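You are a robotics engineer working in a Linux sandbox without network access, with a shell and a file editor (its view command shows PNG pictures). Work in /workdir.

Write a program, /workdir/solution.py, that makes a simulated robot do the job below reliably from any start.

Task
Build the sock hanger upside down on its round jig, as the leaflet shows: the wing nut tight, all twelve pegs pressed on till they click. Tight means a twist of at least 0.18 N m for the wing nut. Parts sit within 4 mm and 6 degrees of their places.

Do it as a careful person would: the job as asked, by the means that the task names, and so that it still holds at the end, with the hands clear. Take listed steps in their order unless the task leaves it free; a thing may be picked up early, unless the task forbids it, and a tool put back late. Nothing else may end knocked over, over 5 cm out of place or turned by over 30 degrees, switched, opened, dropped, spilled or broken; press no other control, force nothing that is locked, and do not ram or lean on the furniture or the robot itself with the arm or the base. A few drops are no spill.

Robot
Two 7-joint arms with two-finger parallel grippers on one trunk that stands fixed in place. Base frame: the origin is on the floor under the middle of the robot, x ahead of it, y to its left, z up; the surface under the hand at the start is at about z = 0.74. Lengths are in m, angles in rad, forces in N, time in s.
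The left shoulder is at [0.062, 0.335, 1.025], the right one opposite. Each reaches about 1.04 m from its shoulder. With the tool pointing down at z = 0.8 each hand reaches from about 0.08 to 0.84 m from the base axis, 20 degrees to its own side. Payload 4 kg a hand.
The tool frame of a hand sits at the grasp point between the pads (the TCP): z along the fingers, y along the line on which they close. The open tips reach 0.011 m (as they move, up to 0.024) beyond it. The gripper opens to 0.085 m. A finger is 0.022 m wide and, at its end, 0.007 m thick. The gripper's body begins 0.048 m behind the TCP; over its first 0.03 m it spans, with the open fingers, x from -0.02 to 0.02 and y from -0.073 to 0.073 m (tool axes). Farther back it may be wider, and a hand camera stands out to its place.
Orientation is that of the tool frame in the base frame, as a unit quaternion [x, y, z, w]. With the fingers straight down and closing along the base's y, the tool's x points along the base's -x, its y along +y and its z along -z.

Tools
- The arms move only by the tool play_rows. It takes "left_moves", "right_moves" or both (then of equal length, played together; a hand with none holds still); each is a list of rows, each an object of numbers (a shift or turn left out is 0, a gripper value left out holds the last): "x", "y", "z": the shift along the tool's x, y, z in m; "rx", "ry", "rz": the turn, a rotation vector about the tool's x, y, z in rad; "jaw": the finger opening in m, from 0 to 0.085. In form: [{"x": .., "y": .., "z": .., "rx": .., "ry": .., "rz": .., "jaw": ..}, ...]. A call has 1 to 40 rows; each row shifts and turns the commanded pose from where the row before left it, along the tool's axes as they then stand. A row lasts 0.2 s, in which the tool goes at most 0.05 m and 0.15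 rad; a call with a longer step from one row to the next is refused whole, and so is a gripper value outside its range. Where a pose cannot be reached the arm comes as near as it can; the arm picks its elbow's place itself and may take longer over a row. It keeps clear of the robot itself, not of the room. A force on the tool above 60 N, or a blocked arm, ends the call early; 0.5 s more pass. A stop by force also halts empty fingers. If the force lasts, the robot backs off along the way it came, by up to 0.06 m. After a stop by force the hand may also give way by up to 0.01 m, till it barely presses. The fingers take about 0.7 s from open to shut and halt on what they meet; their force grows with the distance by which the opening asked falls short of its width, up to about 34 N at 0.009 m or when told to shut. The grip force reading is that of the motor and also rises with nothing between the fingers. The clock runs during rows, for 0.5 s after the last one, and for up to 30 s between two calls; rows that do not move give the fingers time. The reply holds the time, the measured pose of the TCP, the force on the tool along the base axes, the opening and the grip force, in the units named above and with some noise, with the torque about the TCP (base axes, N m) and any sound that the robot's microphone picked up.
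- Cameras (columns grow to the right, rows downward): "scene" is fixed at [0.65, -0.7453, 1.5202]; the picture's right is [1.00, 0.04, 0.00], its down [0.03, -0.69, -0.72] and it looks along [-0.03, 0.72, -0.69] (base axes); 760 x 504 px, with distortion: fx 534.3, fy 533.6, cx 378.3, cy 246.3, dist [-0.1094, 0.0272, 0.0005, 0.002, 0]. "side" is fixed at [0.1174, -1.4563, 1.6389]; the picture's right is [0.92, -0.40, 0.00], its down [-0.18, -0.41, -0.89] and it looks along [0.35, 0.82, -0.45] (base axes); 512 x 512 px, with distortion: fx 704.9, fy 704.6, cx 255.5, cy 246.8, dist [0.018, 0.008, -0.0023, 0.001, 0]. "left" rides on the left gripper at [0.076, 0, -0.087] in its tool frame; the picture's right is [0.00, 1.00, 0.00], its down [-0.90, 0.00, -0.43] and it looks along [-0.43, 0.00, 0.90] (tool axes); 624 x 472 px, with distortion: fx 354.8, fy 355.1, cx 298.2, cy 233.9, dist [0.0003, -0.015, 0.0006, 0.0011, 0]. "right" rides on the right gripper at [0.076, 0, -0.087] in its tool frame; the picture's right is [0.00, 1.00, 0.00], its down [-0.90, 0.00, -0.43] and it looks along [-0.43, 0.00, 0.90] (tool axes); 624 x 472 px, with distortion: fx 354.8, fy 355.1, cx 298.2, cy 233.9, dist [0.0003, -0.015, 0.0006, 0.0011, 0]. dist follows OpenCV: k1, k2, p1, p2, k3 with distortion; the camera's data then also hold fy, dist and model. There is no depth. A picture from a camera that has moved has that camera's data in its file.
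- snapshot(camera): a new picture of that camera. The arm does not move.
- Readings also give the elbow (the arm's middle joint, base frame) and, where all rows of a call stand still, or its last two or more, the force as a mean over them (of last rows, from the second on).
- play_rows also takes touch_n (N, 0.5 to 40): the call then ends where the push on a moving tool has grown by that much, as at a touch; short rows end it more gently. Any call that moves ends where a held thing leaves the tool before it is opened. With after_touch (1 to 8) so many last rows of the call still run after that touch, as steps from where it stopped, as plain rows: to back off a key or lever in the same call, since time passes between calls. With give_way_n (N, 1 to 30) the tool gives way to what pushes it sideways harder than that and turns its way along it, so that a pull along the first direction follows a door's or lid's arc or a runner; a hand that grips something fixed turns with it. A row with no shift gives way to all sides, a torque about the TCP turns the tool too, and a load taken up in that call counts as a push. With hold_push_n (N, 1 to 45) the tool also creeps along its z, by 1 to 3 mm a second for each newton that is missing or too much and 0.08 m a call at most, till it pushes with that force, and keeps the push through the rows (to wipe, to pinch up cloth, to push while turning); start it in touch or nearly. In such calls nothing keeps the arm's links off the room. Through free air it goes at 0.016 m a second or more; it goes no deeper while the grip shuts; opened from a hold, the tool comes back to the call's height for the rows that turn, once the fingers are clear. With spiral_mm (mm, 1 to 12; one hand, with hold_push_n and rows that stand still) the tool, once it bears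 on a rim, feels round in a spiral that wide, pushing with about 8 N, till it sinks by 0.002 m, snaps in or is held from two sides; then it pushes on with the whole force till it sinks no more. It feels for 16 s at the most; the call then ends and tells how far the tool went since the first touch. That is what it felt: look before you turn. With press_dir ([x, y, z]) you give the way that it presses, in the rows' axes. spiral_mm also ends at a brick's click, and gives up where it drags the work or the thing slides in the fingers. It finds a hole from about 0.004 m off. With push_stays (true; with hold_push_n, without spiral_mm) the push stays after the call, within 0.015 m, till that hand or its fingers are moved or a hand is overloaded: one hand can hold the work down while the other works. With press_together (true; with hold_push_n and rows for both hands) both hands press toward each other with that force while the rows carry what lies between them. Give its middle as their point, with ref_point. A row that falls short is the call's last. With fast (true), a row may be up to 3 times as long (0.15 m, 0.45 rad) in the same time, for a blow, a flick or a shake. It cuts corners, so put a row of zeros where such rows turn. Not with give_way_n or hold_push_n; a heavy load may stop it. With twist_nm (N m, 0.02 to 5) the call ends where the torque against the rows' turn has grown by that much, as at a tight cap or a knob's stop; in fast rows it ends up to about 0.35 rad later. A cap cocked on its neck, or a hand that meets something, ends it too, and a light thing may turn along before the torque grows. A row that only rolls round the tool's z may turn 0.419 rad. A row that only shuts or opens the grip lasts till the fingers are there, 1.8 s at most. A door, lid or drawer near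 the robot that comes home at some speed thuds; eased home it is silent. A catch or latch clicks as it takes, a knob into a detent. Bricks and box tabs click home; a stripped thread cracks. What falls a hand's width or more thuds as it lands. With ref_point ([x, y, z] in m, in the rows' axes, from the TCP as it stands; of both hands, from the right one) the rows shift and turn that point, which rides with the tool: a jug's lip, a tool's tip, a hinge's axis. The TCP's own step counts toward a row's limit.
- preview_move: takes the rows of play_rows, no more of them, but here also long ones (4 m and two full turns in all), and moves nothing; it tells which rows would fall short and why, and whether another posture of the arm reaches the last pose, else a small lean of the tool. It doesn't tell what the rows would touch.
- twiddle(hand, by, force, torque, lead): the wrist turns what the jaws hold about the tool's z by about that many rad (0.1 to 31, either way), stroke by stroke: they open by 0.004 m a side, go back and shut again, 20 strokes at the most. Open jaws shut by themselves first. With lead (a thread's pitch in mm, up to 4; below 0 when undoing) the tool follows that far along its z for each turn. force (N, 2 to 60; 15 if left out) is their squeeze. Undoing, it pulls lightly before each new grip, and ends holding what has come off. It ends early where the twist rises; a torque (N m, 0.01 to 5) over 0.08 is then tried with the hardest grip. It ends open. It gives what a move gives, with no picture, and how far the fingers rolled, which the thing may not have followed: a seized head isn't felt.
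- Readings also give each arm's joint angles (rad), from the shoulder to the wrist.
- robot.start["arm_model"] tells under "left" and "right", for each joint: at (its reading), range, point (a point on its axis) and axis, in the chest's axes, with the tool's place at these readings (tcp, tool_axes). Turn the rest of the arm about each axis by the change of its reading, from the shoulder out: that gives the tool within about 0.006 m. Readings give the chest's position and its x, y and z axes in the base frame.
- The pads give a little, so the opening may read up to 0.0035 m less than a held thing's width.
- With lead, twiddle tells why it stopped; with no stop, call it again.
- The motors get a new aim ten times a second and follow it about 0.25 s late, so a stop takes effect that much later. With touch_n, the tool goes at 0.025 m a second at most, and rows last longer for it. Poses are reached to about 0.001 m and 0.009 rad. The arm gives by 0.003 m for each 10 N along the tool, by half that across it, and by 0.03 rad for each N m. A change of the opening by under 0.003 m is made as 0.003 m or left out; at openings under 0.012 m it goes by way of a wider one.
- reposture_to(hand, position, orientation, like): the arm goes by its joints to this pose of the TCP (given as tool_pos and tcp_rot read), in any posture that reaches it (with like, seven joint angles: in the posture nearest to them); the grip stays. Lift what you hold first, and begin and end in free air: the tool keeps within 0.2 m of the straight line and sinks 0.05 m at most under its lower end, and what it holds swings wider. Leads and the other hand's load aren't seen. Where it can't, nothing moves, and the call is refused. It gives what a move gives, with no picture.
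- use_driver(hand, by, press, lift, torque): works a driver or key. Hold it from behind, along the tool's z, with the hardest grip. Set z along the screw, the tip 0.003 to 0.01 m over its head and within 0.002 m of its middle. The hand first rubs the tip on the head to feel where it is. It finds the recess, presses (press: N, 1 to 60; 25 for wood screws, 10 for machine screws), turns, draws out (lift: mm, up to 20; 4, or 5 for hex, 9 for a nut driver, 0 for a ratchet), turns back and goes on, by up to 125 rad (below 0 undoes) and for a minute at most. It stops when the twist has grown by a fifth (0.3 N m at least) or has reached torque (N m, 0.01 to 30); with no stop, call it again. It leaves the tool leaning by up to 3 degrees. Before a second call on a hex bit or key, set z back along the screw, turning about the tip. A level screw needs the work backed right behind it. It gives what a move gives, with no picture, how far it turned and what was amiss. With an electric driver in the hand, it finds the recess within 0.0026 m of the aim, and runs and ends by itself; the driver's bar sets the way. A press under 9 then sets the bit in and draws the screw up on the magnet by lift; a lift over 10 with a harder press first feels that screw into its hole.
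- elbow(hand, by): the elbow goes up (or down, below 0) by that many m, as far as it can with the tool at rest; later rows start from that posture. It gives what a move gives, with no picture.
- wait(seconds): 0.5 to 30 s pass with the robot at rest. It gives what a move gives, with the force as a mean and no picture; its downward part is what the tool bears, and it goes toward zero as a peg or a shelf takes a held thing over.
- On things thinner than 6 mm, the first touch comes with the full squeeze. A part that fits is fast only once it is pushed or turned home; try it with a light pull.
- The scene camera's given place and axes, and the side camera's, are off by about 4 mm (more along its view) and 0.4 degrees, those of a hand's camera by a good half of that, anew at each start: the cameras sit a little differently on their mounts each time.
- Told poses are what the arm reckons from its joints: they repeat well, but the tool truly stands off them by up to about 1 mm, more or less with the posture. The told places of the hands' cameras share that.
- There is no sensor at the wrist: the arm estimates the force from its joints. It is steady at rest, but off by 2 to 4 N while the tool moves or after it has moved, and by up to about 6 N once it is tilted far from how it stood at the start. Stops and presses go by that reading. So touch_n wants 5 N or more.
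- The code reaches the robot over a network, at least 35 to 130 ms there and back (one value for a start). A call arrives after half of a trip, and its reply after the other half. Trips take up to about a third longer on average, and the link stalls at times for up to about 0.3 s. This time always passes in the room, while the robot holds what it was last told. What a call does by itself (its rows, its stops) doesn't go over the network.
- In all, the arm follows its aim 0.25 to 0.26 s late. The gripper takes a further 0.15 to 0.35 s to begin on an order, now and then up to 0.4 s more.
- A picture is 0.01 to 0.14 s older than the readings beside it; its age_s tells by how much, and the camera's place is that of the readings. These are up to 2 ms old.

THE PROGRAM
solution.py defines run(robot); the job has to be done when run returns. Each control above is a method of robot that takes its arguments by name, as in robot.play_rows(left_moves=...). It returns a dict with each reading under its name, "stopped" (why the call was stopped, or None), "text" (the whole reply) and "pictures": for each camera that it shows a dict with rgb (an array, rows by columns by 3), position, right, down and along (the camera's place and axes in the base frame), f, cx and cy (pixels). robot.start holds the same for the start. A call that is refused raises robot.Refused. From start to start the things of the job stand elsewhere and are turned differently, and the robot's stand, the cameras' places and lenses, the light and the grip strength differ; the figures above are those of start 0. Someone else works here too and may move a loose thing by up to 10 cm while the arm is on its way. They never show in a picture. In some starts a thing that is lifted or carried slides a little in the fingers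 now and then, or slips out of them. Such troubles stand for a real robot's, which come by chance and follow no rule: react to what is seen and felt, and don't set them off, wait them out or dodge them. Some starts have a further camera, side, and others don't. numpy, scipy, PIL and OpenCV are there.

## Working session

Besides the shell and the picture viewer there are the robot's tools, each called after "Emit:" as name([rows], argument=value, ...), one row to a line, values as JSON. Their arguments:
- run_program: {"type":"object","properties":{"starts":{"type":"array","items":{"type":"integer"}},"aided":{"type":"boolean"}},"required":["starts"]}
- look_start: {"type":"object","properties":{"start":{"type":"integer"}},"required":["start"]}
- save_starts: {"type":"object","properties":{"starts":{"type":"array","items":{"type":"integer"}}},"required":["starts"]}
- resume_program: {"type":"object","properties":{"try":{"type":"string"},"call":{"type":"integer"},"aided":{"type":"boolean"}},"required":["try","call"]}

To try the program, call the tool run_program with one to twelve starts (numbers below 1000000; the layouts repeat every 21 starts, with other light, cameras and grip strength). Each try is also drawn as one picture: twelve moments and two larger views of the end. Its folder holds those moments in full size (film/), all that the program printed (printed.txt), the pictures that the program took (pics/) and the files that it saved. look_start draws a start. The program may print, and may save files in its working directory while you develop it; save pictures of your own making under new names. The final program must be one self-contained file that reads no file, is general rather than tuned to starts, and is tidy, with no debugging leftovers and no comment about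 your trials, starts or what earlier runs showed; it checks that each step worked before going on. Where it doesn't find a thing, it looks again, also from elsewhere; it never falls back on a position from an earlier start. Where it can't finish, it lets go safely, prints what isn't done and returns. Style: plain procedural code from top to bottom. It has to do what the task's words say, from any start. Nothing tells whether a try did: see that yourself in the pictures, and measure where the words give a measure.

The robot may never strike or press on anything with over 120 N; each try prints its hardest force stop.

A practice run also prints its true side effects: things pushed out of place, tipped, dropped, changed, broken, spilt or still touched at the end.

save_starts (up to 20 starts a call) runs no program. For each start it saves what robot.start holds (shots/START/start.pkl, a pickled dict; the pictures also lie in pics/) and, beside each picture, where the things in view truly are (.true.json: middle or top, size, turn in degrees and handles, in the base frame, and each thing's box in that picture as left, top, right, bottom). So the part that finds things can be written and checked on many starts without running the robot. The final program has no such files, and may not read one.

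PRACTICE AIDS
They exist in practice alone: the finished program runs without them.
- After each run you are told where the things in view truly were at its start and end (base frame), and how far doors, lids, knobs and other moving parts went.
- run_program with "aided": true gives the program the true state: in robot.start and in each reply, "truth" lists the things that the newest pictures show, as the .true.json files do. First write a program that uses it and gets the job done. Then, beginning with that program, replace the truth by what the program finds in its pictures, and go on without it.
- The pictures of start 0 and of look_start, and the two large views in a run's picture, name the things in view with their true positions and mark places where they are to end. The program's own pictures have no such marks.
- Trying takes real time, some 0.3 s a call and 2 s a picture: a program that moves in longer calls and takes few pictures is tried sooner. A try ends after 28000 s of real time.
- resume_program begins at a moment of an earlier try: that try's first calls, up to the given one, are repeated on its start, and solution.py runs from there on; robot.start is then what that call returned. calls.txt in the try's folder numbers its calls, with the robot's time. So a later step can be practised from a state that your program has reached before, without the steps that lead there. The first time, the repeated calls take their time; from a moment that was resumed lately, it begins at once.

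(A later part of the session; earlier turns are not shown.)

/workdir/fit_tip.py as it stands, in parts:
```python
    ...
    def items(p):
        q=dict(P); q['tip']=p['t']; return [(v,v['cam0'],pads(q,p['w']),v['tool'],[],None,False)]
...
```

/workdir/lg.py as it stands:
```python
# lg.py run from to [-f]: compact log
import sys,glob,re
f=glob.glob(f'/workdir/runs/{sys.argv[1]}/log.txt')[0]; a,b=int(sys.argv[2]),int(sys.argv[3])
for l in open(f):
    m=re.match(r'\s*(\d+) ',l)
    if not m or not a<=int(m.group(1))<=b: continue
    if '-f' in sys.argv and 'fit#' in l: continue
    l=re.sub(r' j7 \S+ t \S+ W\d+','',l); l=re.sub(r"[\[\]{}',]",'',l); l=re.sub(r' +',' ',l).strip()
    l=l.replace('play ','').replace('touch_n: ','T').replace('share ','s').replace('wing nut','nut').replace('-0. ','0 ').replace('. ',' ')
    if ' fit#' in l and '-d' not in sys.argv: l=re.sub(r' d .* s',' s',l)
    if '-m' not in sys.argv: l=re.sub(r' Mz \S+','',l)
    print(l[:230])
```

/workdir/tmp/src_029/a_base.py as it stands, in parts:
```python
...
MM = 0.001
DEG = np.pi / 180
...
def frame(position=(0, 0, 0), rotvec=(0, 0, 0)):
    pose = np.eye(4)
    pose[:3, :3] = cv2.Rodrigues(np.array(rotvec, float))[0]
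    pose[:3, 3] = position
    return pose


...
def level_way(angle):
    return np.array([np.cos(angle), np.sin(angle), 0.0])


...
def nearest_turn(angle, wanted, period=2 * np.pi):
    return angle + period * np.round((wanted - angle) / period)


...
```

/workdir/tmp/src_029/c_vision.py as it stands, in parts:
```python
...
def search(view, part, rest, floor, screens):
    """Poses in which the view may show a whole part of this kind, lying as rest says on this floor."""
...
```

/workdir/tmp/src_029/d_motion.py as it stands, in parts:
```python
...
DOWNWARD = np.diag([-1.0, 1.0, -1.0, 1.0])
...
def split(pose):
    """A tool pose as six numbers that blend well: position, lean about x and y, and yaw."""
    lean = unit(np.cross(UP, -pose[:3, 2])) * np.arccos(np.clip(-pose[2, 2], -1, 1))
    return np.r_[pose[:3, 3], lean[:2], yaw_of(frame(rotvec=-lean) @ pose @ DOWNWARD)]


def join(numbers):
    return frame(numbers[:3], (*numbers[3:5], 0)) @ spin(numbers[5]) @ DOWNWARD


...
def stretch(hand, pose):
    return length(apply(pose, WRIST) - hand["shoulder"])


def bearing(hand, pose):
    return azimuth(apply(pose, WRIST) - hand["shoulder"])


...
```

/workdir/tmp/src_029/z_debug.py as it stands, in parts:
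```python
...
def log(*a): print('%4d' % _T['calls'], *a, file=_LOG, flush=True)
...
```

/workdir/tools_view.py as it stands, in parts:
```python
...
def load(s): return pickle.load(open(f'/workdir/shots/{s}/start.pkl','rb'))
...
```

```bash
cd /workdir; python sm.py 030 | cut -c1-900
```

```text
030_start50 W4228 ok7 snaps0/0 skew  | heard@76:thud DROP@76:arm LOSS@77(line_up arm) unlined@79 hunt@89 put@115:arm LOSS@144(pick_up arm ) hunt@152 put@177:arm LOSS@182(let_go) hunt@188 put@212:arm heard@263:thud DROP@263:wing LOSS@264(line_up wing nut) unlined@266 hunt@276 LOSS@368(let_go) hunt@374 LOSS@461(let_go) hunt@467 LOSS@547(let_go) hunt@553
030_start51 W4331 ok19 snaps12/12 skew -0.9 0.4 -1.2 -0.9 -1.4 -0.3 > 0.1 1.1 -0. 0.4 0.3 0.4 | LOSS@66(pick_up arm ) hunt@72 put@129:arm put@160:arm DROP@191:cover LOSS@192(line_up cover) unlined@194 hunt@204 LOSS@231(line_up wing nut) unlined@233 hunt@243 DROP@251:wing LOSS@252(line_up wing nut) unlined@254 hunt@264 put@271:nut LOSS@276(let_go) hunt@282 put@289:nut LOSS@290(put_down wing nut) hunt@298 drag@304 LOSS@310(drag wing nut) hunt@316 drag@322 LOSS@328(drag wing nut) hunt@334 put@347:nut LOSS@352(let_go) hunt@358 put@365:nut LOSS@370(let_go) hunt@376 put@383:nut heard@562:thud DROP@562:peg LOSS@563(line_up peg) unlined@565 hunt@575 DROP@612:peg
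030_start52 W3157 ok19 snaps12/12 skew -0.7 -3.2 -1. -2.6 -1.1 -1.2 > -1.3 -1.2 -1.4 -0.3 -1.5 -1.4 | back@132 put@132:arm LOSS@137(let_go) hunt@147 put@173:arm LOSS@180(pick_up arm ) hunt@186 drag@204 LOSS@210(drag cover) hunt@216 heard@225:thud DROP@225:cover LOSS@226(line_up cover) unlined@228 hunt@238 LOSS@268(pick_up wing nut ) hunt@276 put@283:nut DROP@779:peg LOSS@780(line_up peg) unlined@782 hunt@792 LOSS@828(line_up peg) unlined@830 hunt@840 put@876:peg LOSS@881(let_go) hunt@887 put@894:peg put@929:peg DROP@930:peg LOSS@931(put_down peg) hunt@939 put@952:peg LOSS@957(let_go) hunt@963 put@970:peg
030_start53 W3787 ok16 snaps9/9 skew  0.1 -0.2 -0.4 -0.1 -0.4 -0.8 > -0. 0.1 -0.2 0.3 -0.2 -0.2 | LOSS@73(pick_up arm ) hunt@81 heard@90:thud DROP@90:arm LOSS@91(line_up arm) unlined@93 hunt@103 put@168:arm put@199:arm LOSS@206(pick_up arm ) hunt@212 LOSS@265(line_up wing nut) unlined@267 hunt@277 heard@550:thud DROP@550:peg LOSS@551(line_up peg) unlined@553 hunt@563 DROP@578:peg LOSS@579(line_up peg) unlined@581 hunt@591 heard@677:thud DROP@677:peg LOSS@678(line_up peg) unlined@680 hunt@690 put@697:peg heard@711:thud LOSS@711(line_up peg) unlined@713 hunt@723 heard@806:thud LOSS@806(line_up peg) unlined@808 hunt@818 LOSS@856(pick_up peg ) hunt@864 put@871:peg
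030_start54 W4831 ok19 snaps12/12 skew 3.2 3.3 3.4 4.4 4.3 3.1 > 0.1 -0.1 0.2 0. -0.2 -0.1 | heard@36:thud DROP@36:arm LOSS@37(line_up arm) unlined@39 hunt@49 put@126:arm heard@127:thud LOSS@127(put_down arm) put@136:arm LOSS@143(pick_up arm ) hunt@149 LOSS@163(pick_up arm ) LOSS@167(pick_up arm ) LOSS@173(pick_up arm ) hunt@181 put@194:arm LOSS@199(let_go) LOSS@218(pick_up arm ) hunt@224 put@237:arm LOSS@242(let_go) hunt@248 drag@267 LOSS@273(drag arm) hunt@279 put@286:arm LOSS@291(let_go) hunt@297 LOSS@301(pick_up arm ) hunt@309 LOSS@313(pick_up arm ) hunt@321 put@328:arm LOSS@333(let_go) hunt@339 LOSS@343(pick_up arm ) hunt@351 LOSS@355(pick_up arm ) hunt@363 put@370:arm
030_start55 W4173 ok18 snaps11/11 skew  0.3 0. 0.9 2.9 0.3 -0.7 > 0.3 0.3 1.3 0.5 0.3 -0.2 | heard@55:thud DROP@55:arm LOSS@56(line_up arm) unlined@58 hunt@68 put@136:arm put@165:arm put@214:nut DROP@227:wing LOSS@228(line_up wing nut) unlined@230 hunt@240 heard@541:thud, thud DROP@541:peg LOSS@542(line_up peg) unlined@544 hunt@554 heard@569:thud DROP@569:peg LOSS@570(line_up peg) unlined@572 hunt@582 heard@597:thud DROP@597:peg LOSS@598(line_up peg) unlined@600 hunt@610 put@686:peg LOSS@691(let_go) hunt@697 put@704:peg put@735:peg LOSS@736(put_down peg) hunt@744 put@751:peg LOSS@756(let_go) hunt@762 put@769:peg LOSS@793(let_go) hunt@799
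030_start56 W3112 ok19 snaps12/12 skew -2. 0.1 -1.9 -0.7 -0.5 -0.6 > -1.3 0.5 -1.3 -0.6 0.4 -0.2 | LOSS@47(pick_up arm ) LOSS@102(pick_up arm ) hunt@108 heard@134:thud DROP@134:arm LOSS@135(line_up arm) unlined@137 hunt@147 put@173:arm put@222:nut DROP@235:wing LOSS@236(line_up wing nut) unlined@238 hunt@248 put@255:nut LOSS@260(let_go) hunt@266 put@273:nut LOSS@278(let_go) hunt@284 put@291:nut heard@528:thud, thud DROP@528:peg LOSS@529(line_up peg) unlined@531 hunt@541 heard@555:thud DROP@555:peg LOSS@556(line_up peg) unlined@558 hunt@568 DROP@750:peg LOSS@751(line_up peg) unlined@753 hunt@763 put@770:peg LOSS@775(let_go) hunt@781 put@788:peg put@819:peg
030_start57 W3445 ok19 snaps12/12 skew  1.2 -1.1 0.1 -0.6 -0.7 -1.9 > 1.1 -0.6 -0.1 0.1 0.2 -0.5 | put@103:arm DROP@117:arm LOSS@118(line_up arm) unlined@120 hunt@130 put@162:arm put@211:nut DROP@212:wing LOSS@213(put_down wing nut) hunt@221 LOSS@227(pick_up wing nut ) hunt@235 put@242:nut LOSS@247(let_go) hunt@253 put@260:nut LOSS@265(let_go) hunt@271 put@278:nut LOSS@283(let_go) hunt@289 put@296:nut DROP@555:peg LOSS@556(line_up peg) unlined@558 hunt@568 heard@599:thud DROP@599:peg LOSS@600(line_up peg) unlined@602 hunt@612 heard@667:thud DROP@667:peg LOSS@668(line_up peg) unlined@670 hunt@680 put@809:peg LOSS@814(let_go) hunt@820 put@827:peg
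030_start58 W2650 ok19 snaps12/12 skew  1.3 -0.4 -1.3 3.3 0.6 0. > 0. -0.8 -1.5 0.7 0.2 -1.1 | put@132:arm heard@145:thud DROP@145:arm LOSS@146(line_up arm) unlined@148 hunt@158 put@171:arm put@218:nut DROP@420:peg LOSS@421(line_up peg) unlined@423 hunt@433 DROP@462:peg LOSS@463(line_up peg) unlined@465 hunt@475 DROP@483:peg LOSS@484(line_up peg) unlined@486 hunt@496 put@678:peg LOSS@683(let_go) hunt@689 LOSS@695(pick_up peg ) hunt@703 put@716:peg LOSS@721(let_go) hunt@727 put@734:peg put@767:peg
030_start59 W2939 ok19 snaps12/12 skew -0.3 -0.6 -0.9 -1.4 -0.3 -0.3 > -0.3 -0.2 -0.6 -0.5 0.2 -0.3 | put@126:arm LOSS@133(pick_up arm ) hunt@139 DROP@192:wing LOSS@193(line_up wing nut) unlined@195 hunt@205 DROP@429:peg LOSS@430(line_up peg) unlined@432 hunt@442 put@455:peg LOSS@460(let_go) heard@512:thud DROP@512:peg LOSS@513(line_up peg) unlined@515 hunt@525 heard@562:thud DROP@562:peg LOSS@563(line_up peg) unlined@565 LOSS@731(pick_up peg ) hunt@737 put@750:peg LOSS@755(let_go) put@762:peg LOSS@792(let_go) hunt@798 LOSS@814(pick_up peg ) hunt@822 put@829:peg
030_start60 W2747 ok19 snaps12/12 skew  0.7 -0.1 0.1 0.5 1.3 1.5 > 1. 0.1 0.7 0.1 1.1 1.3 | LOSS@49(pick_up arm ) hunt@55 put@119:arm put@189:nut DROP@190:wing LOSS@191(put_down wing nut) hunt@199 put@212:nut heard@651:thud, thud DROP@651:peg LOSS@652(line_up peg) unlined@654 hunt@664 DROP@698:peg LOSS@699(line_up peg) unlined@701 hunt@711 put@724:peg LOSS@729(let_go) hunt@735 put@742:peg LOSS@747(let_go) hunt@753 put@760:peg put@793:peg LOSS@798(let_go) hunt@804 put@811:peg
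030_start61 W4874 ok19 snaps12/12 skew 4. 2.7 2.7 1.3 2.1 4. > 0.4 -0.3 1.5 1.2 1.1 0.4 | LOSS@49(pick_up arm ) hunt@55 DROP@88:arm LOSS@89(line_up arm) unlined@91 hunt@101 put@125:arm LOSS@153(pick_up arm ) hunt@161 put@168:arm LOSS@173(let_go) hunt@179 put@186:arm LOSS@214(pick_up arm ) hunt@222 LOSS@238(pick_up arm ) hunt@246 put@253:arm LOSS@258(let_go) hunt@264 LOSS@268(pick_up arm ) hunt@276 put@283:arm LOSS@288(let_go) hunt@294 LOSS@298(pick_up arm ) hunt@306 put@313:arm LOSS@318(let_go) hunt@324 put@331:arm LOSS@336(let_go) hunt@342 drag@360 LOSS@366(drag cover) hunt@372 put@396:nut DROP@674:peg LOSS@675(line_up peg) unlined@677
```

View /workdir/runs/030_start50/film.png

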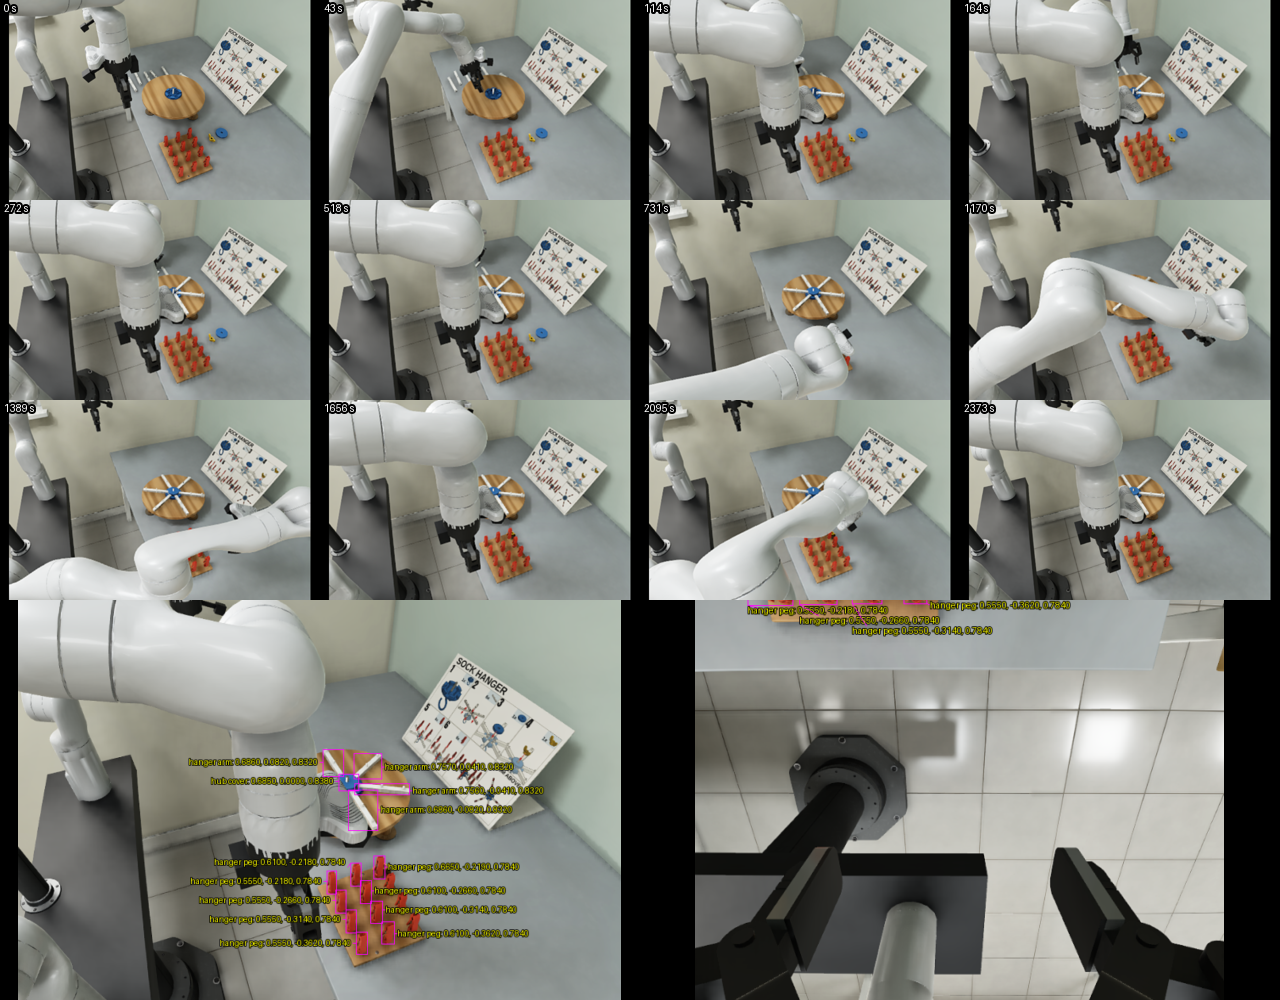

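```bash
cd /workdir; grep -A12 '> look_over' runs/030_start53/log.txt | grep 'hub v\|look_over' | cut -c1-130 | tail -32; echo; python lg.py 030_start53 856 944 -f | cut -c1-150 | grep -v '^[0-9]* r [0-9]* .*w 8[45]' | head -90
```

```text
 441   hub v116 [684.7   2.2  26.4] [3.2 2.9 2.3 2.7 3.4 2.6] s 99795983
 465 > look_over right
 467   hub v117 [685.2   1.5  25.7] [1.1 1.  0.4 1.2 2.2 0.5] s 88999893
 469   hub v118 [684.7   2.2  25.7] [0.8 1.  0.4 1.  1.9 0.5] s 99895893
 473 > look_over right
 475   hub v119 [685.    1.5  25.8] [0.9 0.9 0.2 1.  0.6 0.3] s 88999884
 477   hub v120 [684.6   1.9  25.9] [0.7 0.8 0.2 0.9 0.4 0.4] s 99888984
 480   hub v121 [684.5   1.7  26.4] [-0.   0.5 -0.1  0.  -0.1 -0.2] s 89875896
 496 > look_over right
 498   hub v123 [684.9   2.   25.9] [-0.   0.  -0.4  0.2 -0.3 -0.4] s 98999994
 500   hub v124 [684.6   2.4  25.8] [-0.   0.1 -0.2  0.3 -0.2 -0.2] s 99897994
 553 > look_over right
 555   hub v134 [685.1   2.   26.1] [-0.5 -0.3 -0.6 -0.1 -0.5 -0.7] s 89999895
 557   hub v135 [684.4   2.5  26. ] [-0.6 -0.1 -0.4 -0.  -0.8 -0.4] s 89891994
 581 > look_over right
 583   hub v143 [684.9   2.   25.8] [-0.1  0.1 -0.2  0.2 -0.1 -0.3] s 89999994
 585   hub v144 [684.6   2.3  25.9] [-0.3  0.1 -0.2  0.2 -0.6 -0.3] s 99892894
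 680 > look_over right
 682   hub v170 [684.9   1.6  26.1] [-0.1  0.1 -0.5  0.2 -0.2 -0.6] s 88999995
 684   hub v171 [684.6   2.2  26.2] [-0.3  0.  -0.4  0.1 -0.9 -0.3] s 99992894
 713 > look_over right
 715   hub v177 [685.    1.7  26. ] [ 0.   0.2 -0.4  0.4 -0.  -0.5] s 88999984
 717   hub v178 [684.6   2.3  26.2] [-0.3  0.1 -0.4  0.1 -0.7 -0.3] s 89992994
 808 > look_over right
 810   hub v201 [684.9   1.4  26.2] [ 0.3  0.  -0.3  0.2 -0.2 -0.7] s 84879985
 812   hub v202 [684.4   1.7  26.3] [-0.3 -0.2 -0.4 -0.1 -1.4 -0.5] s 89792574
 933 > look_over right
 935   hub v233 [684.1   1.3  26.5] [-0.3 -0.2 -0.4  0.3 -1.4 -0.5] s 00000000
 937   hub v234 [684.1   1.3  26.5] [-0.3 -0.2 -0.4  0.3 -1.4 -0.5] s 00000000
 939   hub v235 [684.1   1.3  26.5] [-0.3 -0.2 -0.4  0.3 -1.4 -0.5] s 00000000
 941   hub v236 [684.2   1.9  26.7] [-0.3 -0.2 -0.4  0.3 -1.4 -0.3] s 00000070
 943   hub v237 [684.3   1.8  26.7] [-0.3 -0.2 -0.4  0.3 -1.4 -0.3] s 00000070

856 r 1 738.7 -188.4 781.1 -118.5 -30.1 0 F -1.7 -0.4 1.9 w 0.0
856 > note_loss
856 > let_go right
857 r 1 738.7 -188.4 781.1 -118.5 -30.1 0 F -1.7 -0.4 1.9 w 22.8
858 r 3 731.4 -201.6 807.8 -118.5 -30.1 0 F -1.0 -0.4 1.5 w 22.8
858 > hunt right peg
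864 scan v216 peg True missing 0 W3597
864 loose (p/90 769 -186 740 -48 0.76) (p/90 597 -162 740 -63 0.83) (p/90 734 -160 740 -55 0.73)
864 > pick_up right peg
865 r 20 690.3 -205.3 800.4 -129.9 -44.7 0.1 F 0.6 -0.1 2.7 w 31.6
867 r 3 697.7 -197.9 789.6 -129.9 -45.2 0.2 F 0.2 -1.6 1.5 w 31.6
868 r 3 712.2 -179.5 768 -130.5 -45.3 -0.2 F 1.7 -0.5 1.6 w 31.6 T14
869 r 3 713.9 -177.6 765.3 -130.5 -44.8 -0.3 F 1.7 -1.9 1.1 w 31.6
870 r 1 713.9 -177.7 765.3 -130.5 -44.8 -0.3 F 1.8 -2.0 1.1 w 17.2
871 r 5 716.5 -198.2 782.7 -130.1 -44.7 0.3 F 0.4 -1.6 0.6 w 17.2
871 > put_down right peg
872 r 18 719 -310.5 862.1 169.6 -45.3 -0.5 F -0.6 -1.9 3.4 w 17.2
873 r 4 717.3 -310.8 779.9 170.1 -45 0.1 F -0.6 -1.8 1.8 w 17.2
874 r 3 718.9 -310.7 764.9 169.4 -45 0 F -0.1 -3.3 6.0 w 17.2 T14
874 > let_go right
875 r 1 718.9 -310.4 764.2 169.4 -45 0 F -0.2 -3.5 5.9 w 31.6
876 r 3 697.9 -307.1 785.5 169.4 -45 0 F -1.1 -2.5 2.7 w 31.6
876 > note_loss peg
876 > hunt right peg
882 scan v220 peg True missing 0 W3650
882 loose (p/90 769 -186 740 -48 0.76) (p/90 597 -162 740 -63 0.83) (p/91 745 -316 740 -104 0.9)
882 > pick_up right peg
883 r 18 594.5 -170.6 814.6 -137.6 -30.3 0.2 F -0.5 -0.9 1.5 w 34.3
884 > pick_up right peg
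885 r 13 578.9 -171.4 801.9 -153.3 -44.9 -0.1 F 0.1 -1.7 2.3 w 34.3
886 > pick_up right peg
887 r 16 593.6 -187.4 799.7 -123.3 -45 -0.2 F -0.3 0.6 -0.5 w 37.6
888 > pick_up right peg
889 r 15 573.7 -189.5 787.9 -137.3 -60.1 0.8 F -0.7 -1.3 2.7 w 30.4
891 r 3 582.6 -181.5 780.1 -138.2 -60.1 -0.3 F -0.3 -3.4 0.7 w 30.4
892 r 3 603.5 -162.4 765.2 -137.8 -60.1 -0.4 F -0.2 -3.5 3.9 w 30.4 T14
893 r 3 605.4 -160.4 763.4 -137.6 -60 0.6 F 2.2 -3.4 3.0 w 30.4
894 r 1 605.5 -160.4 763.5 -137.5 -59.6 0.6 F 0.5 -2.6 2.5 w 21.9
895 r 5 596.6 -178.5 781 -137.7 -60.1 -0.2 F 0.0 -1.3 0.9 w 22.8
895 > put_down right peg
896 r 11 752.2 -393.1 860 -138.1 -60.1 0.3 F -0.3 -2.2 2.9 w 22.8
897 r 4 751.9 -392.3 779 -137.6 -59.9 0.1 F 0.7 -0.8 3.8 w 22.8
898 r 3 753.3 -390.7 764.6 -137.7 -59.8 0 F 0.2 1.2 7.4 w 22.4 T14
898 > let_go right
899 r 1 753.2 -390.6 764.6 -137.7 -60 -0.1 F 0.8 -0.6 2.7 w 29.9
900 r 3 733.6 -409.3 777.3 -138.1 -59.9 -0.1 F 0.8 -1.0 2.1 w 29.9
900 > note_loss peg
900 > hunt right peg
906 scan v227 peg True missing 0 W3729
906 loose (p/90 769 -186 740 -48 0.76) (p/91 745 -316 740 -104 0.9) (p/90 745 -394 740 -55 0.75)
906 > pick_up right peg
907 r 21 722.2 -228.8 799.8 -138 -45 -0.3 F 1.9 -1.9 3.0 w 29.6
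909 r 3 730.4 -221.1 789.7 -138 -45.1 -0.2 F -1.3 -3.7 2.8 w 29.6
910 r 3 746.9 -206.3 767.4 -137.6 -44.9 0.3 F -0.8 -1.8 2.2 w 29.6 T14
911 r 3 748.6 -205.1 765.5 -137.6 -44.9 -0.3 F 0.2 -0.3 2.8 w 29.6
912 r 1 748.6 -205.1 765.6 -137.6 -44.9 -0.3 F 0.2 -0.3 2.9 w 16.8
913 r 5 749.4 -204 783.2 -137.5 -45 0.4 F -0.2 -1.9 2.2 w 16.8
913 > put_down right peg
914 r 26 705 -267.1 838.4 -2.7 46 0.3 F 0.5 -1.4 1.0 w 16.8
915 r 3 704.5 -268.7 817.1 -2.9 45.8 -0.1 F -1.0 -2.7 3.5 w 16.8
916 r 3 705.7 -268 801.6 -2.7 46.2 0.3 F -0.7 -0.7 6.9 w 16.8 T14
916 > let_go right
917 r 1 704.9 -267.4 800.4 -2.7 46.2 0.3 F -1.6 0.7 3.5 w 30.4
918 r 3 683.3 -266.4 821.5 -2.7 46.2 0.1 F 0.8 -1.6 1.6 w 30.4
918 > pick_up right peg
919 r 25 724 -285 857.1 -92.9 -15 -0.2 F -1.5 0.1 1.7 w 27.2
921 r 3 724.4 -280 842.9 -91.2 -15 -0.1 F -1.3 1.6 0.0 w 27.2
922 r 3 725.2 -271.5 812.8 -91.2 -14.9 -0.1 F -2.3 -0.6 1.1 w 27.2 T14
923 r 3 725.1 -270.3 808.9 -91.5 -15.3 0.3 F -2.2 -1.6 1.4 w 27.2
924 r 1 725.1 -270.4 808.9 -91.5 -15.3 0.3 F -2.2 -1.6 1.4 w 12.1
925 r 5 724.1 -270.4 827 -91.1 -15 0 F -0.6 -1.7 -1.1 w 12.1
925 > press_on right peg
925 > line_up right peg
926 r 22 724.5 -270.2 844.4 155.2 -13.5 1.4 F -1.8 -2.7 0.1 w 12.1 right hand out of reach approached as far as the arm can: row 20 (row 20: joint 7 a
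927 r 15 723.8 -268.7 858.4 155.2 -13.5 1.4 F -1.3 -0.9 0.8 w 12.1 right hand out of reach approached as far as the arm can: row 1 (row 1: joint 7 at 
928 hub v232 684.1 1.3 26.5 -0.3 -0.2 -0.4 0.3 -1.4 -0.5 s 00000000
928 lined False 381.1 -43.8 9.1
928 > give_back right
928 > put_down right peg
929 r 4 732.8 -268.3 844 155.3 -14.6 0.5 F -3.6 -1.2 2.6 w 12.1 right hand out of reach approached as far as the arm can: row 2 (row 2: joint 7 at its
930 r 3 736.3 -266.1 834.1 155.3 -14.7 0.2 F -2.2 -0.5 2.8 w 12.1 right hand out of reach approached as far as the arm can: row 1 (row 1: joint 7 at i
931 r 3 740.9 -266.9 811.1 155.2 -15.3 -0.1 F -4.2 -2.5 8.9 w 12.1 T14
931 > let_go right
932 r 1 740.9 -266.9 811.1 155.2 -15.3 -0.1 F -2.8 -2.6 3.2 w 28.1
933 r 3 733.5 -263.5 835.4 155.2 -15.3 -0.1 F -2.4 -2.0 1.0 w 27.5
933 > note_loss peg
933 > look_over right
935 hub v233 684.1 1.3 26.5 -0.3 -0.2 -0.4 0.3 -1.4 -0.5 s 00000000
937 hub v234 684.1 1.3 26.5 -0.3 -0.2 -0.4 0.3 -1.4 -0.5 s 00000000
939 hub v235 684.1 1.3 26.5 -0.3 -0.2 -0.4 0.3 -1.4 -0.5 s 00000000
```

```bash
cd /workdir; python lg.py 030_start50 252 282 -f | cut -c1-150; cat runs/030_start50/log.txt | grep 'loose' | tail -8 | cut -c1-200; echo; python lg.py 030_start55 780 870 -f | grep -v '^[0-9]* [rl] [0-9]* ' | cut -c1-200 | head -60
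```

```text
252 r 1 682.2 0 856.2 -165.5 -19.8 0.2 F 0.7 1.9 -0.2 w 71.5
253 r 3 671.6 -2.3 884.8 -165.5 -19.8 0.2 F 0.8 0.0 -1.9 w 71.5
253 > is_in_place right cover
254 hub v77 685.3 0.3 30.1 0 0.2 -0.1 -0.2 0 0 s 9859999
254 in place True
254 > fill
254 > fetch right
254 > pick_up right nut
255 r 20 756.3 -259.5 814.6 95.8 0.2 -0.3 F 0.3 1.5 -0.6 w 35.5
257 r 3 757.2 -259.2 800.7 95.8 -0.2 0 F 1.3 0.5 -1.3 w 35.5
258 r 3 756.6 -260.3 769.9 96.3 -0.2 0 F 1.8 0.3 -1.4 w 35.5 T14
259 r 3 756.2 -259.8 765.8 96.3 -0.2 0 F 0.5 0.2 -0.2 w 35.5
260 r 1 756.2 -259.9 766 96.3 0.2 -0.2 F 0.2 0.5 -1.9 w 18.0
261 r 5 757.3 -259.9 783.6 95.8 0 0.3 F 0.9 2.0 -1.8 w 18.0
261 > line_up right nut
262 r 29 756.9 -259.3 800.1 -62.3 -0.1 0.1 F 1.4 1.5 -1.5 w 18.0
263 r 6 726.4 -149.2 898.4 -62.2 0.2 0 F 1.1 -1.2 -1.6 w 36.0 heard: thud
263 DROP nut 726.4 -149.2 898.4 -62.2 0.2 -0.
264 r 1 726.1 -148.1 898.3 -62.1 0.1 0.1 F 1.7 -0.2 -1.4 w 0.0
264 > note_loss
264 > let_go right
265 r 1 726.1 -148.1 898.2 -62.1 0.1 0.1 F 1.7 -0.5 -1.4 w 36.0
266 r 3 726.1 -148.5 928.4 -62.1 0.1 0.1 F 1.5 0.8 -1.0 w 36.0
266 lined False
266 > look_over right
267 r 26 625.5 38.4 950 147.8 -21.9 0.3 F 1.0 -1.3 -2.8 w 85.2
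268 hub v79 685.1 -0.5 30.1 0 0.3 -0.2 -0.2 -0.4 -0.3 s 59991713
269 r 24 682.3 -70.7 950.3 -92.1 -21.9 0.3 F -0.4 0.5 -1.3 w 85.2
270 hub v80 684.9 1.1 29.9 0 0.3 0.1 -0.2 -0.1 0.1 s 52989684
270 > fetch right
270 > hunt right nut
271 r 10 731.2 -244.2 877.5 -124.7 -22.2 -25.3 F -0.6 1.0 0.3 w 85.2
273 r 9 711.5 -169.5 908.1 -124.8 -5.1 0.2 F 1.6 0.2 -1.1 w 85.2
275 r 9 627 -163.2 878.6 -124.6 -22 25.1 F 0.2 -1.4 -2.5 w 85.2
276 scan v81 nut True missing 1 W1312
277 r 13 752.8 -340.1 923.7 -173.2 -22 -24.7 F -1.2 -0.8 -1.5 w 85.2
279 r 9 772.5 -243.8 957.6 -173.1 -4.9 0 F -0.3 -0.7 -1.2 w 85.2
281 r 9 730.4 -155.8 923.9 -173.3 -21.8 24.8 F -0.6 -1.2 -2.5 w 85.2
282 scan v84 nut True missing 1 W1378
  27 loose [('p', 665, -217, 750, 89, 0.9), ('p', 665, -313, 750, -90, 0.87), ('p', 555, -361, 750, 90, 0.83), ('p', 610, -265, 750, 90, 0.91), ('p', 555, -266, 750, -90, 0.9), ('p', 556, -313, 750, -
  89 loose [('a', 584, 277, 742, 89, 0.95), ('a', 760, 257, 742, 89, 1.0), ('a', 858, 156, 742, 109, 0.87), ('a/90', 676, 243, 740, -136, 0.72)]
 170 loose [('a', 760, 257, 742, 89, 1.0), ('a/90', 692, 226, 740, -137, 0.74)]
 188 loose [('a', 760, 257, 742, 89, 1.0), ('a', 721, 346, 740, -138, 0.64)]
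 368 loose []
 460 loose []
 546 loose []
 639 loose []

781 > press_on right peg
781 > line_up right peg
784 hub v201 685.5 -0.1 28 -0.2 -0.2 0.7 -0.6 -1.4 -1.1 s 95950353
786 hub v202 685.4 -0.5 27.9 -0.2 -0.1 0.7 -0.6 -1.4 -1.1 s 82990004
786 lined True 0.4 19.2 0.3
790 pressed 0.8 0.4 0.2 0.4 heard: snap
790 > let_go right
792 > is_in_place right peg
793 hub v203 685.1 0.2 27.9 -0.3 -0.2 0.3 -0.6 -1.4 -1.1 s 82990006
793 in place True
793 > fetch right
793 > note_loss peg
793 > hunt right peg
799 scan v204 peg True missing 1 W3068
805 scan v207 peg True missing 1 W3109
811 scan v210 peg True missing -1 W3153
817 scan v213 peg True missing 0 W3200
823 scan v216 peg True missing 1 W3240
829 scan v219 peg True missing 0 W3285
835 scan v222 peg True missing 1 W3329
841 scan v225 peg True missing 1 W3363
847 scan v228 peg True missing 0 W3403
847 loose (p/91 670 -102 740 -100 0.87)
847 > change_hands
848 > fetch left
848 > note_loss peg
848 > hunt left peg
854 scan v231 peg True missing 1 W3448
860 scan v234 peg True missing -1 W3476
866 scan v237 peg True missing 0 W3507
```

```bash
cd /workdir; awk '$1>=883 && $1<=944' runs/030_start53/log.txt | grep play | sed 's/ F \[.*\] Mz [-0-9.]*//; s/ t [0-9.]* W[0-9]*//' | cut -c1-420 | awk 'NR%1==0' | cut -c1-330; grep -l 'out of reach' runs/02[679]*/log.txt runs/030*/log.txt | while read f; do echo $f $(grep -c 'out of reach' $f) $(grep -o 'joint [0-9] at[a-z ]*\|too far[a-z ]*' $f | sort | uniq -c | tr '\n' ';'); done
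```

```text
 883     play r 18 [ 594.5 -170.6  814.6 -137.6  -30.3    0.2] w 34.3 j7 0.478   
 885     play r 13 [ 578.9 -171.4  801.9 -153.3  -44.9   -0.1] w 34.3 j7 0.372   
 887     play r 16 [ 593.6 -187.4  799.7 -123.3  -45.    -0.2] w 37.6 j7 0.716   
 889     play r 15 [ 573.7 -189.5  787.9 -137.3  -60.1    0.8] w 30.4 j7 0.826   
 891     play r 3 [ 582.6 -181.5  780.1 -138.2  -60.1   -0.3] w 30.4 j7 0.819   
 892     play r 3 [ 603.5 -162.4  765.2 -137.8  -60.1   -0.4] w 30.4 j7 0.812 {'touch_n': 14}  
 893     play r 3 [ 605.4 -160.4  763.4 -137.6  -60.     0.6] w 30.4 j7 0.819   
 894     play r 1 [ 605.5 -160.4  763.5 -137.5  -59.6    0.6] w 21.9 j7 0.817   
 895     play r 5 [ 596.6 -178.5  781.  -137.7  -60.1   -0.2] w 22.8 j7 0.792   
 896     play r 11 [ 752.2 -393.1  860.  -138.1  -60.1    0.3] w 22.8 j7 0.855   
 897     play r 4 [ 751.9 -392.3  779.  -137.6  -59.9    0.1] w 22.8 j7 0.963   
 898     play r 3 [ 753.3 -390.7  764.6 -137.7  -59.8   -0. ] w 22.4 j7 0.979 {'touch_n': 14}  
 899     play r 1 [ 753.2 -390.6  764.6 -137.7  -60.    -0.1] w 29.9 j7 0.981   
 900     play r 3 [ 733.6 -409.3  777.3 -138.1  -59.9   -0.1] w 29.9 j7 0.979   
 901     play r 16 [ 662.8 -477.4  917.6  174.8  -22.   -25.3] w 85.2 j7 0.12   
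 903     play r 9 [ 724.3 -392.5  952.6  174.6   -5.2   -0.1] w 85.2 j7 -0.248   
 905     play r 9 [ 679.5 -297.2  918.6  174.7  -22.    25.1] w 85.2 j7 -1.033   
 907     play r 21 [ 722.2 -228.8  799.8 -138.   -45.    -0.3] w 29.6 j7 0.105   
 909     play r 3 [ 730.4 -221.1  789.7 -138.   -45.1   -0.2] w 29.6 j7 0.099   
 910     play r 3 [ 746.9 -206.3  767.4 -137.6  -44.9    0.3] w 29.6 j7 0.094 {'touch_n': 14}  
 911     play r 3 [ 748.6 -205.1  765.5 -137.6  -44.9   -0.3] w 29.6 j7 0.117   
 912     play r 1 [ 748.6 -205.1  765.6 -137.6  -44.9   -0.3] w 16.8 j7 0.117   
 913     play r 5 [ 749.4 -204.   783.2 -137.5  -45.     0.4] w 16.8 j7 0.096   
 914     play r 26 [ 705.  -267.1  838.4   -2.7   46.     0.3] w 16.8 j7 1.801   
 915     play r 3 [ 704.5 -268.7  817.1   -2.9   45.8   -0.1] w 16.8 j7 1.813   
 916     play r 3 [ 705.7 -268.   801.6   -2.7   46.2    0.3] w 16.8 j7 1.834 {'touch_n': 14}  
 917     play r 1 [ 704.9 -267.4  800.4   -2.7   46.2    0.3] w 30.4 j7 1.836   
 918     play r 3 [ 683.3 -266.4  821.5   -2.7   46.2    0.1] w 30.4 j7 1.855   
 919     play r 25 [ 724.  -285.   857.1  -92.9  -15.    -0.2] w 27.2 j7 -1.189   
 921     play r 3 [ 724.4 -280.   842.9  -91.2  -15.    -0.1] w 27.2 j7 -1.159   
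 922     play r 3 [ 725.2 -271.5  812.8  -91.2  -14.9   -0.1] w 27.2 j7 -1.145 {'touch_n': 14}  
 923     play r 3 [ 725.1 -270.3  808.9  -91.5  -15.3    0.3] w 27.2 j7 -1.136   
 924     play r 1 [ 725.1 -270.4  808.9  -91.5  -15.3    0.3] w 12.1 j7 -1.136   
 925     play r 5 [ 724.1 -270.4  827.   -91.1  -15.     0. ] w 12.1 j7 -1.154   
 926     play r 22 [ 724.5 -270.2  844.4  155.2  -13.5    1.4] w 12.1 j7 -3.06   ['right hand out of reach, approached as far as the arm can: row 20 (row 20: joint 7 at its end (1 is at the shoulder); short by 0.0 m and 0.122 rad)']
 927     play r 15 [ 723.8 -268.7  858.4  155.2  -13.5    1.4] w 12.1 j7 -3.065   ['right hand out of reach, approached as far as the arm can: row 1 (row 1: joint 7 at its end (1 is at the shoulder); short by 0.031 m and 0.0 rad)']
 929     play r 4 [ 732.8 -268.3  844.   155.3  -14.6    0.5] w 12.1 j7 -3.058   ['right hand out of reach, approached as far as the arm can: row 2 (row 2: joint 7 at its end (1 is at the shoulder); short by 0.008 m and 0.017 rad)']
 930     play r 3 [ 736.3 -266.1  834.1  155.3  -14.7    0.2] w 12.1 j7 -3.065   ['right hand out of reach, approached as far as the arm can: row 1 (row 1: joint 7 at its end (1 is at the shoulder); short by 0.011 m and 0.017 rad)']
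 931     play r 3 [ 740.9 -266.9  811.1  155.2  -15.3   -0.1] w 12.1 j7 -3.06 {'touch_n': 14}  
 932     play r 1 [ 740.9 -266.9  811.1  155.2  -15.3   -0.1] w 28.1 j7 -3.06   
 933     play r 3 [ 733.5 -263.5  835.4  155.2  -15.3   -0.1] w 27.5 j7 -3.054   
 934     play r 15 [ 733.2 -263.8  852.7  155.1  -15.5   -0. ] w 84.8 j7 -3.06   ['right hand out of reach, approached as far as the arm can: row 1 (row 1: joint 7 at its end (1 is at the shoulder); short by 0.017 m and 0.0 rad)']
 936     play r 23 [ 732.9 -263.8  864.6  155.1  -15.5   -0. ] w 84.8 j7 -3.065   ['right hand out of reach, approached as far as the arm can: row 1 (row 1: joint 7 at its end (1 is at the shoulder); short by 0.03 m and 0.0 rad)']
 938     play r 14 [ 732.1 -262.1  876.4  155.5  -15.5    0. ] w 84.8 j7 -3.061   ['right hand out of reach, approached as far as the arm can: row 1 (row 1: joint 7 at its end (1 is at the shoulder); short by 0.024 m and 0.0 rad)']
 940     play r 14 [ 731.6 -260.6  887.6  156.1  -15.5    0. ] w 84.8 j7 -3.058   ['right hand out of reach, approached as far as the arm can: row 1 (row 1: joint 7 at its end (1 is at the shoulder); short by 0.019 m and 0.0 rad)']
 942     play r 29 [ 731.7 -259.4  899.2  156.6  -15.5   -0. ] w 84.8 j7 -3.058   ['right hand out of reach, approached as far as the arm can: row 1 (row 1: joint 7 at its end (1 is at the shoulder); short by 0.013 m and 0.017 rad)']
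 944     play r 14 [ 731.1 -257.6  908.6  156.6  -15.5   -0. ] w 84.8 j7 -3.065   ['right hand out of reach, approached as far as the arm can: row 1 (row 1: joint 7 at its end (1 is at the shoulder); short by 0.029 m and 0.0 rad)']
runs/026_start1/log.txt 2 2 joint 6 at its end ;
runs/027_start37/log.txt 2 2 joint 6 at its end ;
runs/029_start47/log.txt 1 1 joint 4 at its end ;
runs/030_start50/log.txt 4 4 joint 6 at its end ;
runs/030_start53/log.txt 10 10 joint 7 at its end ;
runs/030_start55/log.txt 21 2 joint 6 at its end ; 9 joint 7 at its end ;
runs/030_start57/log.txt 14 10 joint 7 at its end ;
runs/030_start59/log.txt 1 1 joint 4 at its end ;
runs/030_start61/log.txt 2 2 joint 6 at its end ;
```

```bash
cd /workdir; python - <<'E'
import pickle
s=pickle.load(open('shots/0/start.pkl','rb'))
for h in ('left','right'):
    m=s['arm_model'][h]; print(h,{k:v for k,v in m.items()}); print(s[h+'_joint angles'])
E
cat kin.py | head -60; sed -n 905,935p runs/030_start53/calls.txt | cut -c1-200
```

```text
left {'at': [0.3742, 0.14207, -0.29985, 1.37288, 0.04119, 1.63171, 2.47453], 'range': [[-3.05433, 3.05433], [-2.19911, 2.19911], [-3.05433, 3.05433], [0.03491, 2.53073], [-3.05433, 3.05433], [-2.04204, 2.04204], [-3.05433, 3.05433]], 'point': [[0.06, 0.33, -0.1284], [0.062, 0.335, 0.0], [0.092, 0.33, 0.2083], [0.1158, 0.3142, 0.4168], [0.2751, 0.1802, 0.43], [0.3579, 0.1146, 0.4365], [0.3579, 0.1142, 0.2691]], 'axis': [[0.0, 0.0, -1.0], [0.3655, 0.9308, 0.0], [0.1318, -0.0518, 0.9899], [0.6214, 0.7824, -0.0418], [0.7832, -0.6187, 0.0619], [0.6199, 0.7847, -0.0007], [0.0003, -0.0012, -1.0]], 'slides': [False, False, False, False, False, False, False], 'tcp': [0.3579, 0.1141, 0.127], 'tool_axes': [[-1.0, 0.0015, -0.0003], [0.0015, 1.0, -0.0012], [0.0003, -0.0012, -1.0]]}
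[0.374, 0.141, -0.3, 1.374, 0.042, 1.632, 2.475]
right {'at': [-0.2145, 0.46199, -0.7758, 1.35368, 0.31992, 1.45316, 2.59635], 'range': [[-3.05433, 3.05433], [-2.19911, 2.19911], [-3.05433, 3.05433], [0.03491, 2.53073], [-3.05433, 3.05433], [-2.04204, 2.04204], [-3.05433, 3.05433]], 'point': [[0.06, -0.33, -0.1284], [0.0589, -0.3353, 0.0], [0.1491, -0.3614, 0.1883], [0.2378, -0.3761, 0.3786], [0.4119, -0.2635, 0.3561], [0.5017, -0.2088, 0.3436], [0.5016, -0.2087, 0.1761]], 'axis': [[0.0, 0.0, 1.0], [0.2129, 0.9771, 0.0], [-0.4355, 0.0949, -0.8952], [-0.4605, 0.831, 0.3121], [-0.8491, -0.5149, 0.1179], [-0.5185, 0.8551, -0.0002], [0.0003, 0.0004, 1.0]], 'slides': [False, False, False, False, False, False, False], 'tcp': [0.5015, -0.2088, 0.0341], 'tool_axes': [[-1.0, 0.0002, 0.0003], [0.0002, 1.0, -0.0004], [-0.0003, -0.0004, -1.0]]}
[-0.215, 0.463, -0.775, 1.354, 0.319, 1.454, 2.597]
import numpy as np
from scipy.spatial.transform import Rotation as Rot
from tools_view import load
D=load(0); M=D['arm_model']
def fk(h,q):
    m=M[h]; R=np.eye(3); t=np.zeros(3); pts=[];ax=[]
    for i in range(7):
        a=np.array(m['axis'][i]);a/=np.linalg.norm(a);p=np.array(m['point'][i])
        pts.append(R@p+t);ax.append(R@a)
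        Ri=Rot.from_rotvec(a*(q[i]-m['at'][i])).as_matrix()
        t=t+R@(p-Ri@p);R=R@Ri
    c=np.array(D['chest position'])
    return R@np.array(m['tcp'])+t+c,R@np.array(m['tool_axes']).T,np.array(pts)+c,np.array(ax)
def down(yaw=0.0,pitch=0.0,roll=0.0):
    return Rot.from_euler('z',yaw).as_matrix()@Rot.from_euler('y',-pitch).as_matrix()@np.diag([-1.,1,-1])
if __name__=='__main__':
    for h in M:
        p,R,pts,ax=fk(h,M[h]['at']); print(np.linalg.norm(pts[3]-pts[1]),np.linalg.norm(pts[5]-pts[3]),np.linalg.norm(p-pts[5]))
    hub=np.array([0.685,0,0])
    def reach(h,p,R):
        sh=np.array([0.06,0.33 if h=='left' else -0.33,1.025]); return np.linalg.norm(p-0.3095*R[:,2]-sh)
    print('arms left; tilt -20..35')
    for h in ('left','right'):
      for r,z in((0.06,0.818),(0.09,0.875),(0.14,0.875),(0.14,0.90)):
        print(h,r,z)
        for th in (30,90,150,210,270,330):
            a=np.radians(th);p=hub+[r*np.cos(a),r*np.sin(a),z]
            print('  ',th,[round(reach(h,p,down(a,np.radians(t))),3) for t in(-20,-10,0,10,15,20,25,30,35)])
905 2147.5 s play_rows
906 2147.6 s snapshot
907 2170.7 s play_rows
908 2170.8 s snapshot
909 2172.1 s play_rows
910 2174.3 s play_rows
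911 2175.5 s play_rows
912 2176.7 s play_rows
913 2178.3 s play_rows
914 2184.2 s play_rows
915 2185.4 s play_rows
916 2187.0 s play_rows
917 2188.2 s play_rows
918 2189.4 s play_rows
919 2195.9 s play_rows
920 2195.9 s snapshot
921 2197.2 s play_rows
922 2199.5 s play_rows
923 2200.7 s play_rows
924 2201.8 s play_rows
925 2203.4 s play_rows
926 2208.3 s play_rows
927 2209.1 s play_rows
928 2209.2 s snapshot
929 2212.7 s play_rows
930 2213.4 s play_rows
931 2215.5 s play_rows
932 2217.1 s play_rows
933 2218.3 s play_rows
934 2219.5 s play_rows
935 2219.6 s snapshot
```

```bash
cd /workdir; cat > tmp/t42.py <<'E'
exec(open('/workdir/off.py').read())
import re
for f in sorted(sum((glob.glob(f'/workdir/runs/{a}*/log.txt') for a in sys.argv[1:]),[])):
    out=[]; prev={'l':0,'r':0}; mx=0; tips=[]
    for l in open(f):
        m=re.search(r'^\s*(\d+)\s+play ([lr]) (\d+) \[(.*?)\].* j7 (\S+)',l)
        if not m: continue
        x=np.array(m.group(4).split(),float); h=m.group(2)
        T=frame(x[:3]*MM); T[:3,:3]=Rotation.from_euler('ZYX',x[3:]*[1,-1,1]*DEG).as_matrix(); T=T@DOWNWARD
        hand={'shoulder':np.array([0.06,0.33 if h=='l' else -0.33,1.025])}
        sense=-1 if h=='l' else 1
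        off=nearest_turn(split(T)[5]-bearing(hand,T)-np.pi-sense*float(m.group(5)),0)
        outw=np.arcsin(T[:3,2]@level_way(bearing(hand,T)))/DEG; side=np.arcsin(T[:3,2]@level_way(bearing(hand,T)+np.pi/2))/DEG
        if abs(off-prev[h])>0.9 and max(abs(off),abs(prev[h]))>1.2: out.append(f"{m.group(1)}{h}:{prev[h]:.1f}>{off:.1f}(o{outw:.0f} s{side:.0f} st{stretch(hand,T)/MM:.0f} z{x[2]:.0f})")
        if 'out of reach' in l: out.append(m.group(1)+'!'+''.join(re.findall(r'joint (\d) at',l)[:1]))
        prev[h]=off; tips.append((outw,off))
    t=np.array(tips); print(f.split('/')[-2],'max outward %.0f'%t[:,0].max(),'off pct',np.percentile(t[:,1],[0,5,50,95,100]),' '.join(out))
E
python tmp/t42.py 029 030
```

```text
029_start15 max outward 32 off pct [-0.43 -0.21 -0.01  0.29  0.97] 
029_start21 max outward 32 off pct [-0.14 -0.08  0.12  0.38  0.76] 
029_start35 max outward 33 off pct [-0.46 -0.16  0.05  0.26  0.45] 
029_start38 max outward 32 off pct [-0.48 -0.25  0.05  0.23  0.84] 
029_start39 max outward 40 off pct [-2.67 -0.37 -0.04  0.21  0.47] 647r:-0.1>-1.5(o40 s19 st440 z839) 652r:-1.4>-2.7(o2 s-15 st659 z858)
029_start44 max outward 33 off pct [-0.4  -0.14  0.08  0.34  0.99] 
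029_start45 max outward 57 off pct [-0.41 -0.23  0.06  0.53  1.06] 
029_start46 max outward 32 off pct [-0.38 -0.27  0.01  0.23  0.53] 
029_start47 max outward 32 off pct [-0.53 -0.17  0.04  0.3   1.35] 111l:0.2>1.3(o29 s-11 st244 z911) 111!4 113l:1.3>-0.1(o-9 s12 st502 z817)
029_start48 max outward 33 off pct [-0.47 -0.23  0.04  0.25  0.98] 
029_start49 max outward 32 off pct [-0.8  -0.45  0.    0.22  0.42] 
029_start8 max outward 32 off pct [-0.36 -0.17  0.02  0.23  0.46] 
030_start50 max outward 42 off pct [-0.89 -0.35  0.08  0.86  1.38] 305!6 339r:-0.1>1.3(o31 s-9 st391 z878) 341r:1.3>0.3(o2 s-5 st637 z908) 409!6 455r:-0.1>1.3(o31 s-9 st393 z878) 457r:1.3>0.3(o3 s-5 st637 z908) 498!6 588!6 618r:1.2>0.3(o2 s-5 st580 z958)
030_start51 max outward 44 off pct [-0.49 -0.2   0.09  0.4   0.97] 
030_start52 max outward 46 off pct [-0.49 -0.28 -0.02  0.2   0.74] 
030_start53 max outward 45 off pct [-0.54 -0.19  0.02  0.67  2.76] 919r:1.1>2.8(o-0 s15 st675 z857) 926!7 927!7 929!7 930!7 934!7 936!7 938!7 940!7 942!7 944!7
030_start54 max outward 51 off pct [-1.22 -0.34 -0.02  0.28  0.86] 406l:-0.2>-1.2(o31 s9 st421 z878)
030_start55 max outward 46 off pct [-3.12 -0.24  0.05  0.51  3.03] 651!6 657!6 705r:0.3>1.7(o41 s-18 st440 z840) 710r:1.8>0.3(o2 s15 st659 z858) 893l:0.4>2.7(o41 s-6 st248 z928) 895!7 896!7 904! 910l:2.6>-3.0(o-20 s25 st731 z972) 913! 915! 917l:-3.1>2.8(o32 s-8 st486 z972) 920!7 922!7 924!7 926!7 928!7 930l:2.8>-2.9(o-21 s23 st728 z963) 932! 933! 935! 937l:-3.1>3.0(o31 s-9 st320 z964) 940! 942! 944l:2.2>-3.0(o-20 s25 st730 z964) 947! 949! 951l:-3.1>2.8(o32 s-7 st501 z964) 954!7 956!7
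030_start56 max outward 32 off pct [-1.28 -0.46 -0.07  0.21  0.59] 758r:-0.2>-1.3(o30 s12 st336 z917)
030_start57 max outward 49 off pct [-3.07 -2.63 -0.03  0.24  3.1 ] 828r:-0.1>-1.6(o48 s10 st437 z834) 833r:-1.5>-2.4(o15 s3 st608 z857) 853!7 855!7 856!7 858!7 863r:-2.8>3.1(o-12 s-30 st731 z918) 865r:3.1>-3.0(o2 s-18 st700 z950) 866r:-3.0>3.1(o3 s-17 st697 z950) 866! 868! 869! 872r:3.1>-2.9(o8 s32 st581 z918) 897!7 899!7 900!7 902!7 903!7 905!7 921r:-2.7>3.1(o-13 s-30 st731 z918) 923r:3.1>-2.5(o24 s-2 st564 z956) 924! 929r:-3.0>3.1(o-12 s-30 st733 z919) 931r:3.1>-2.8(o14 s35 st641 z950) 939r:-2.9>-1.1(o45 s8 st429 z838)
030_start58 max outward 48 off pct [-2.45 -0.3   0.03  0.27  0.9 ] 768r:-0.2>-1.6(o48 s10 st415 z835)
030_start59 max outward 55 off pct [-0.5  -0.29 -0.01  0.21  0.94] 144!4
030_start60 max outward 35 off pct [-0.43 -0.21  0.03  0.31  1.8 ] 761r:0.2>1.7(o35 s-26 st456 z838) 766r:1.8>0.2(o4 s14 st644 z857)
030_start61 max outward 42 off pct [-0.67 -0.16  0.1   0.43  1.71] 734!6 981r:0.2>1.7(o37 s-16 st460 z838) 985r:1.7>0.2(o-13 s30 st729 z918) 1037!6
```

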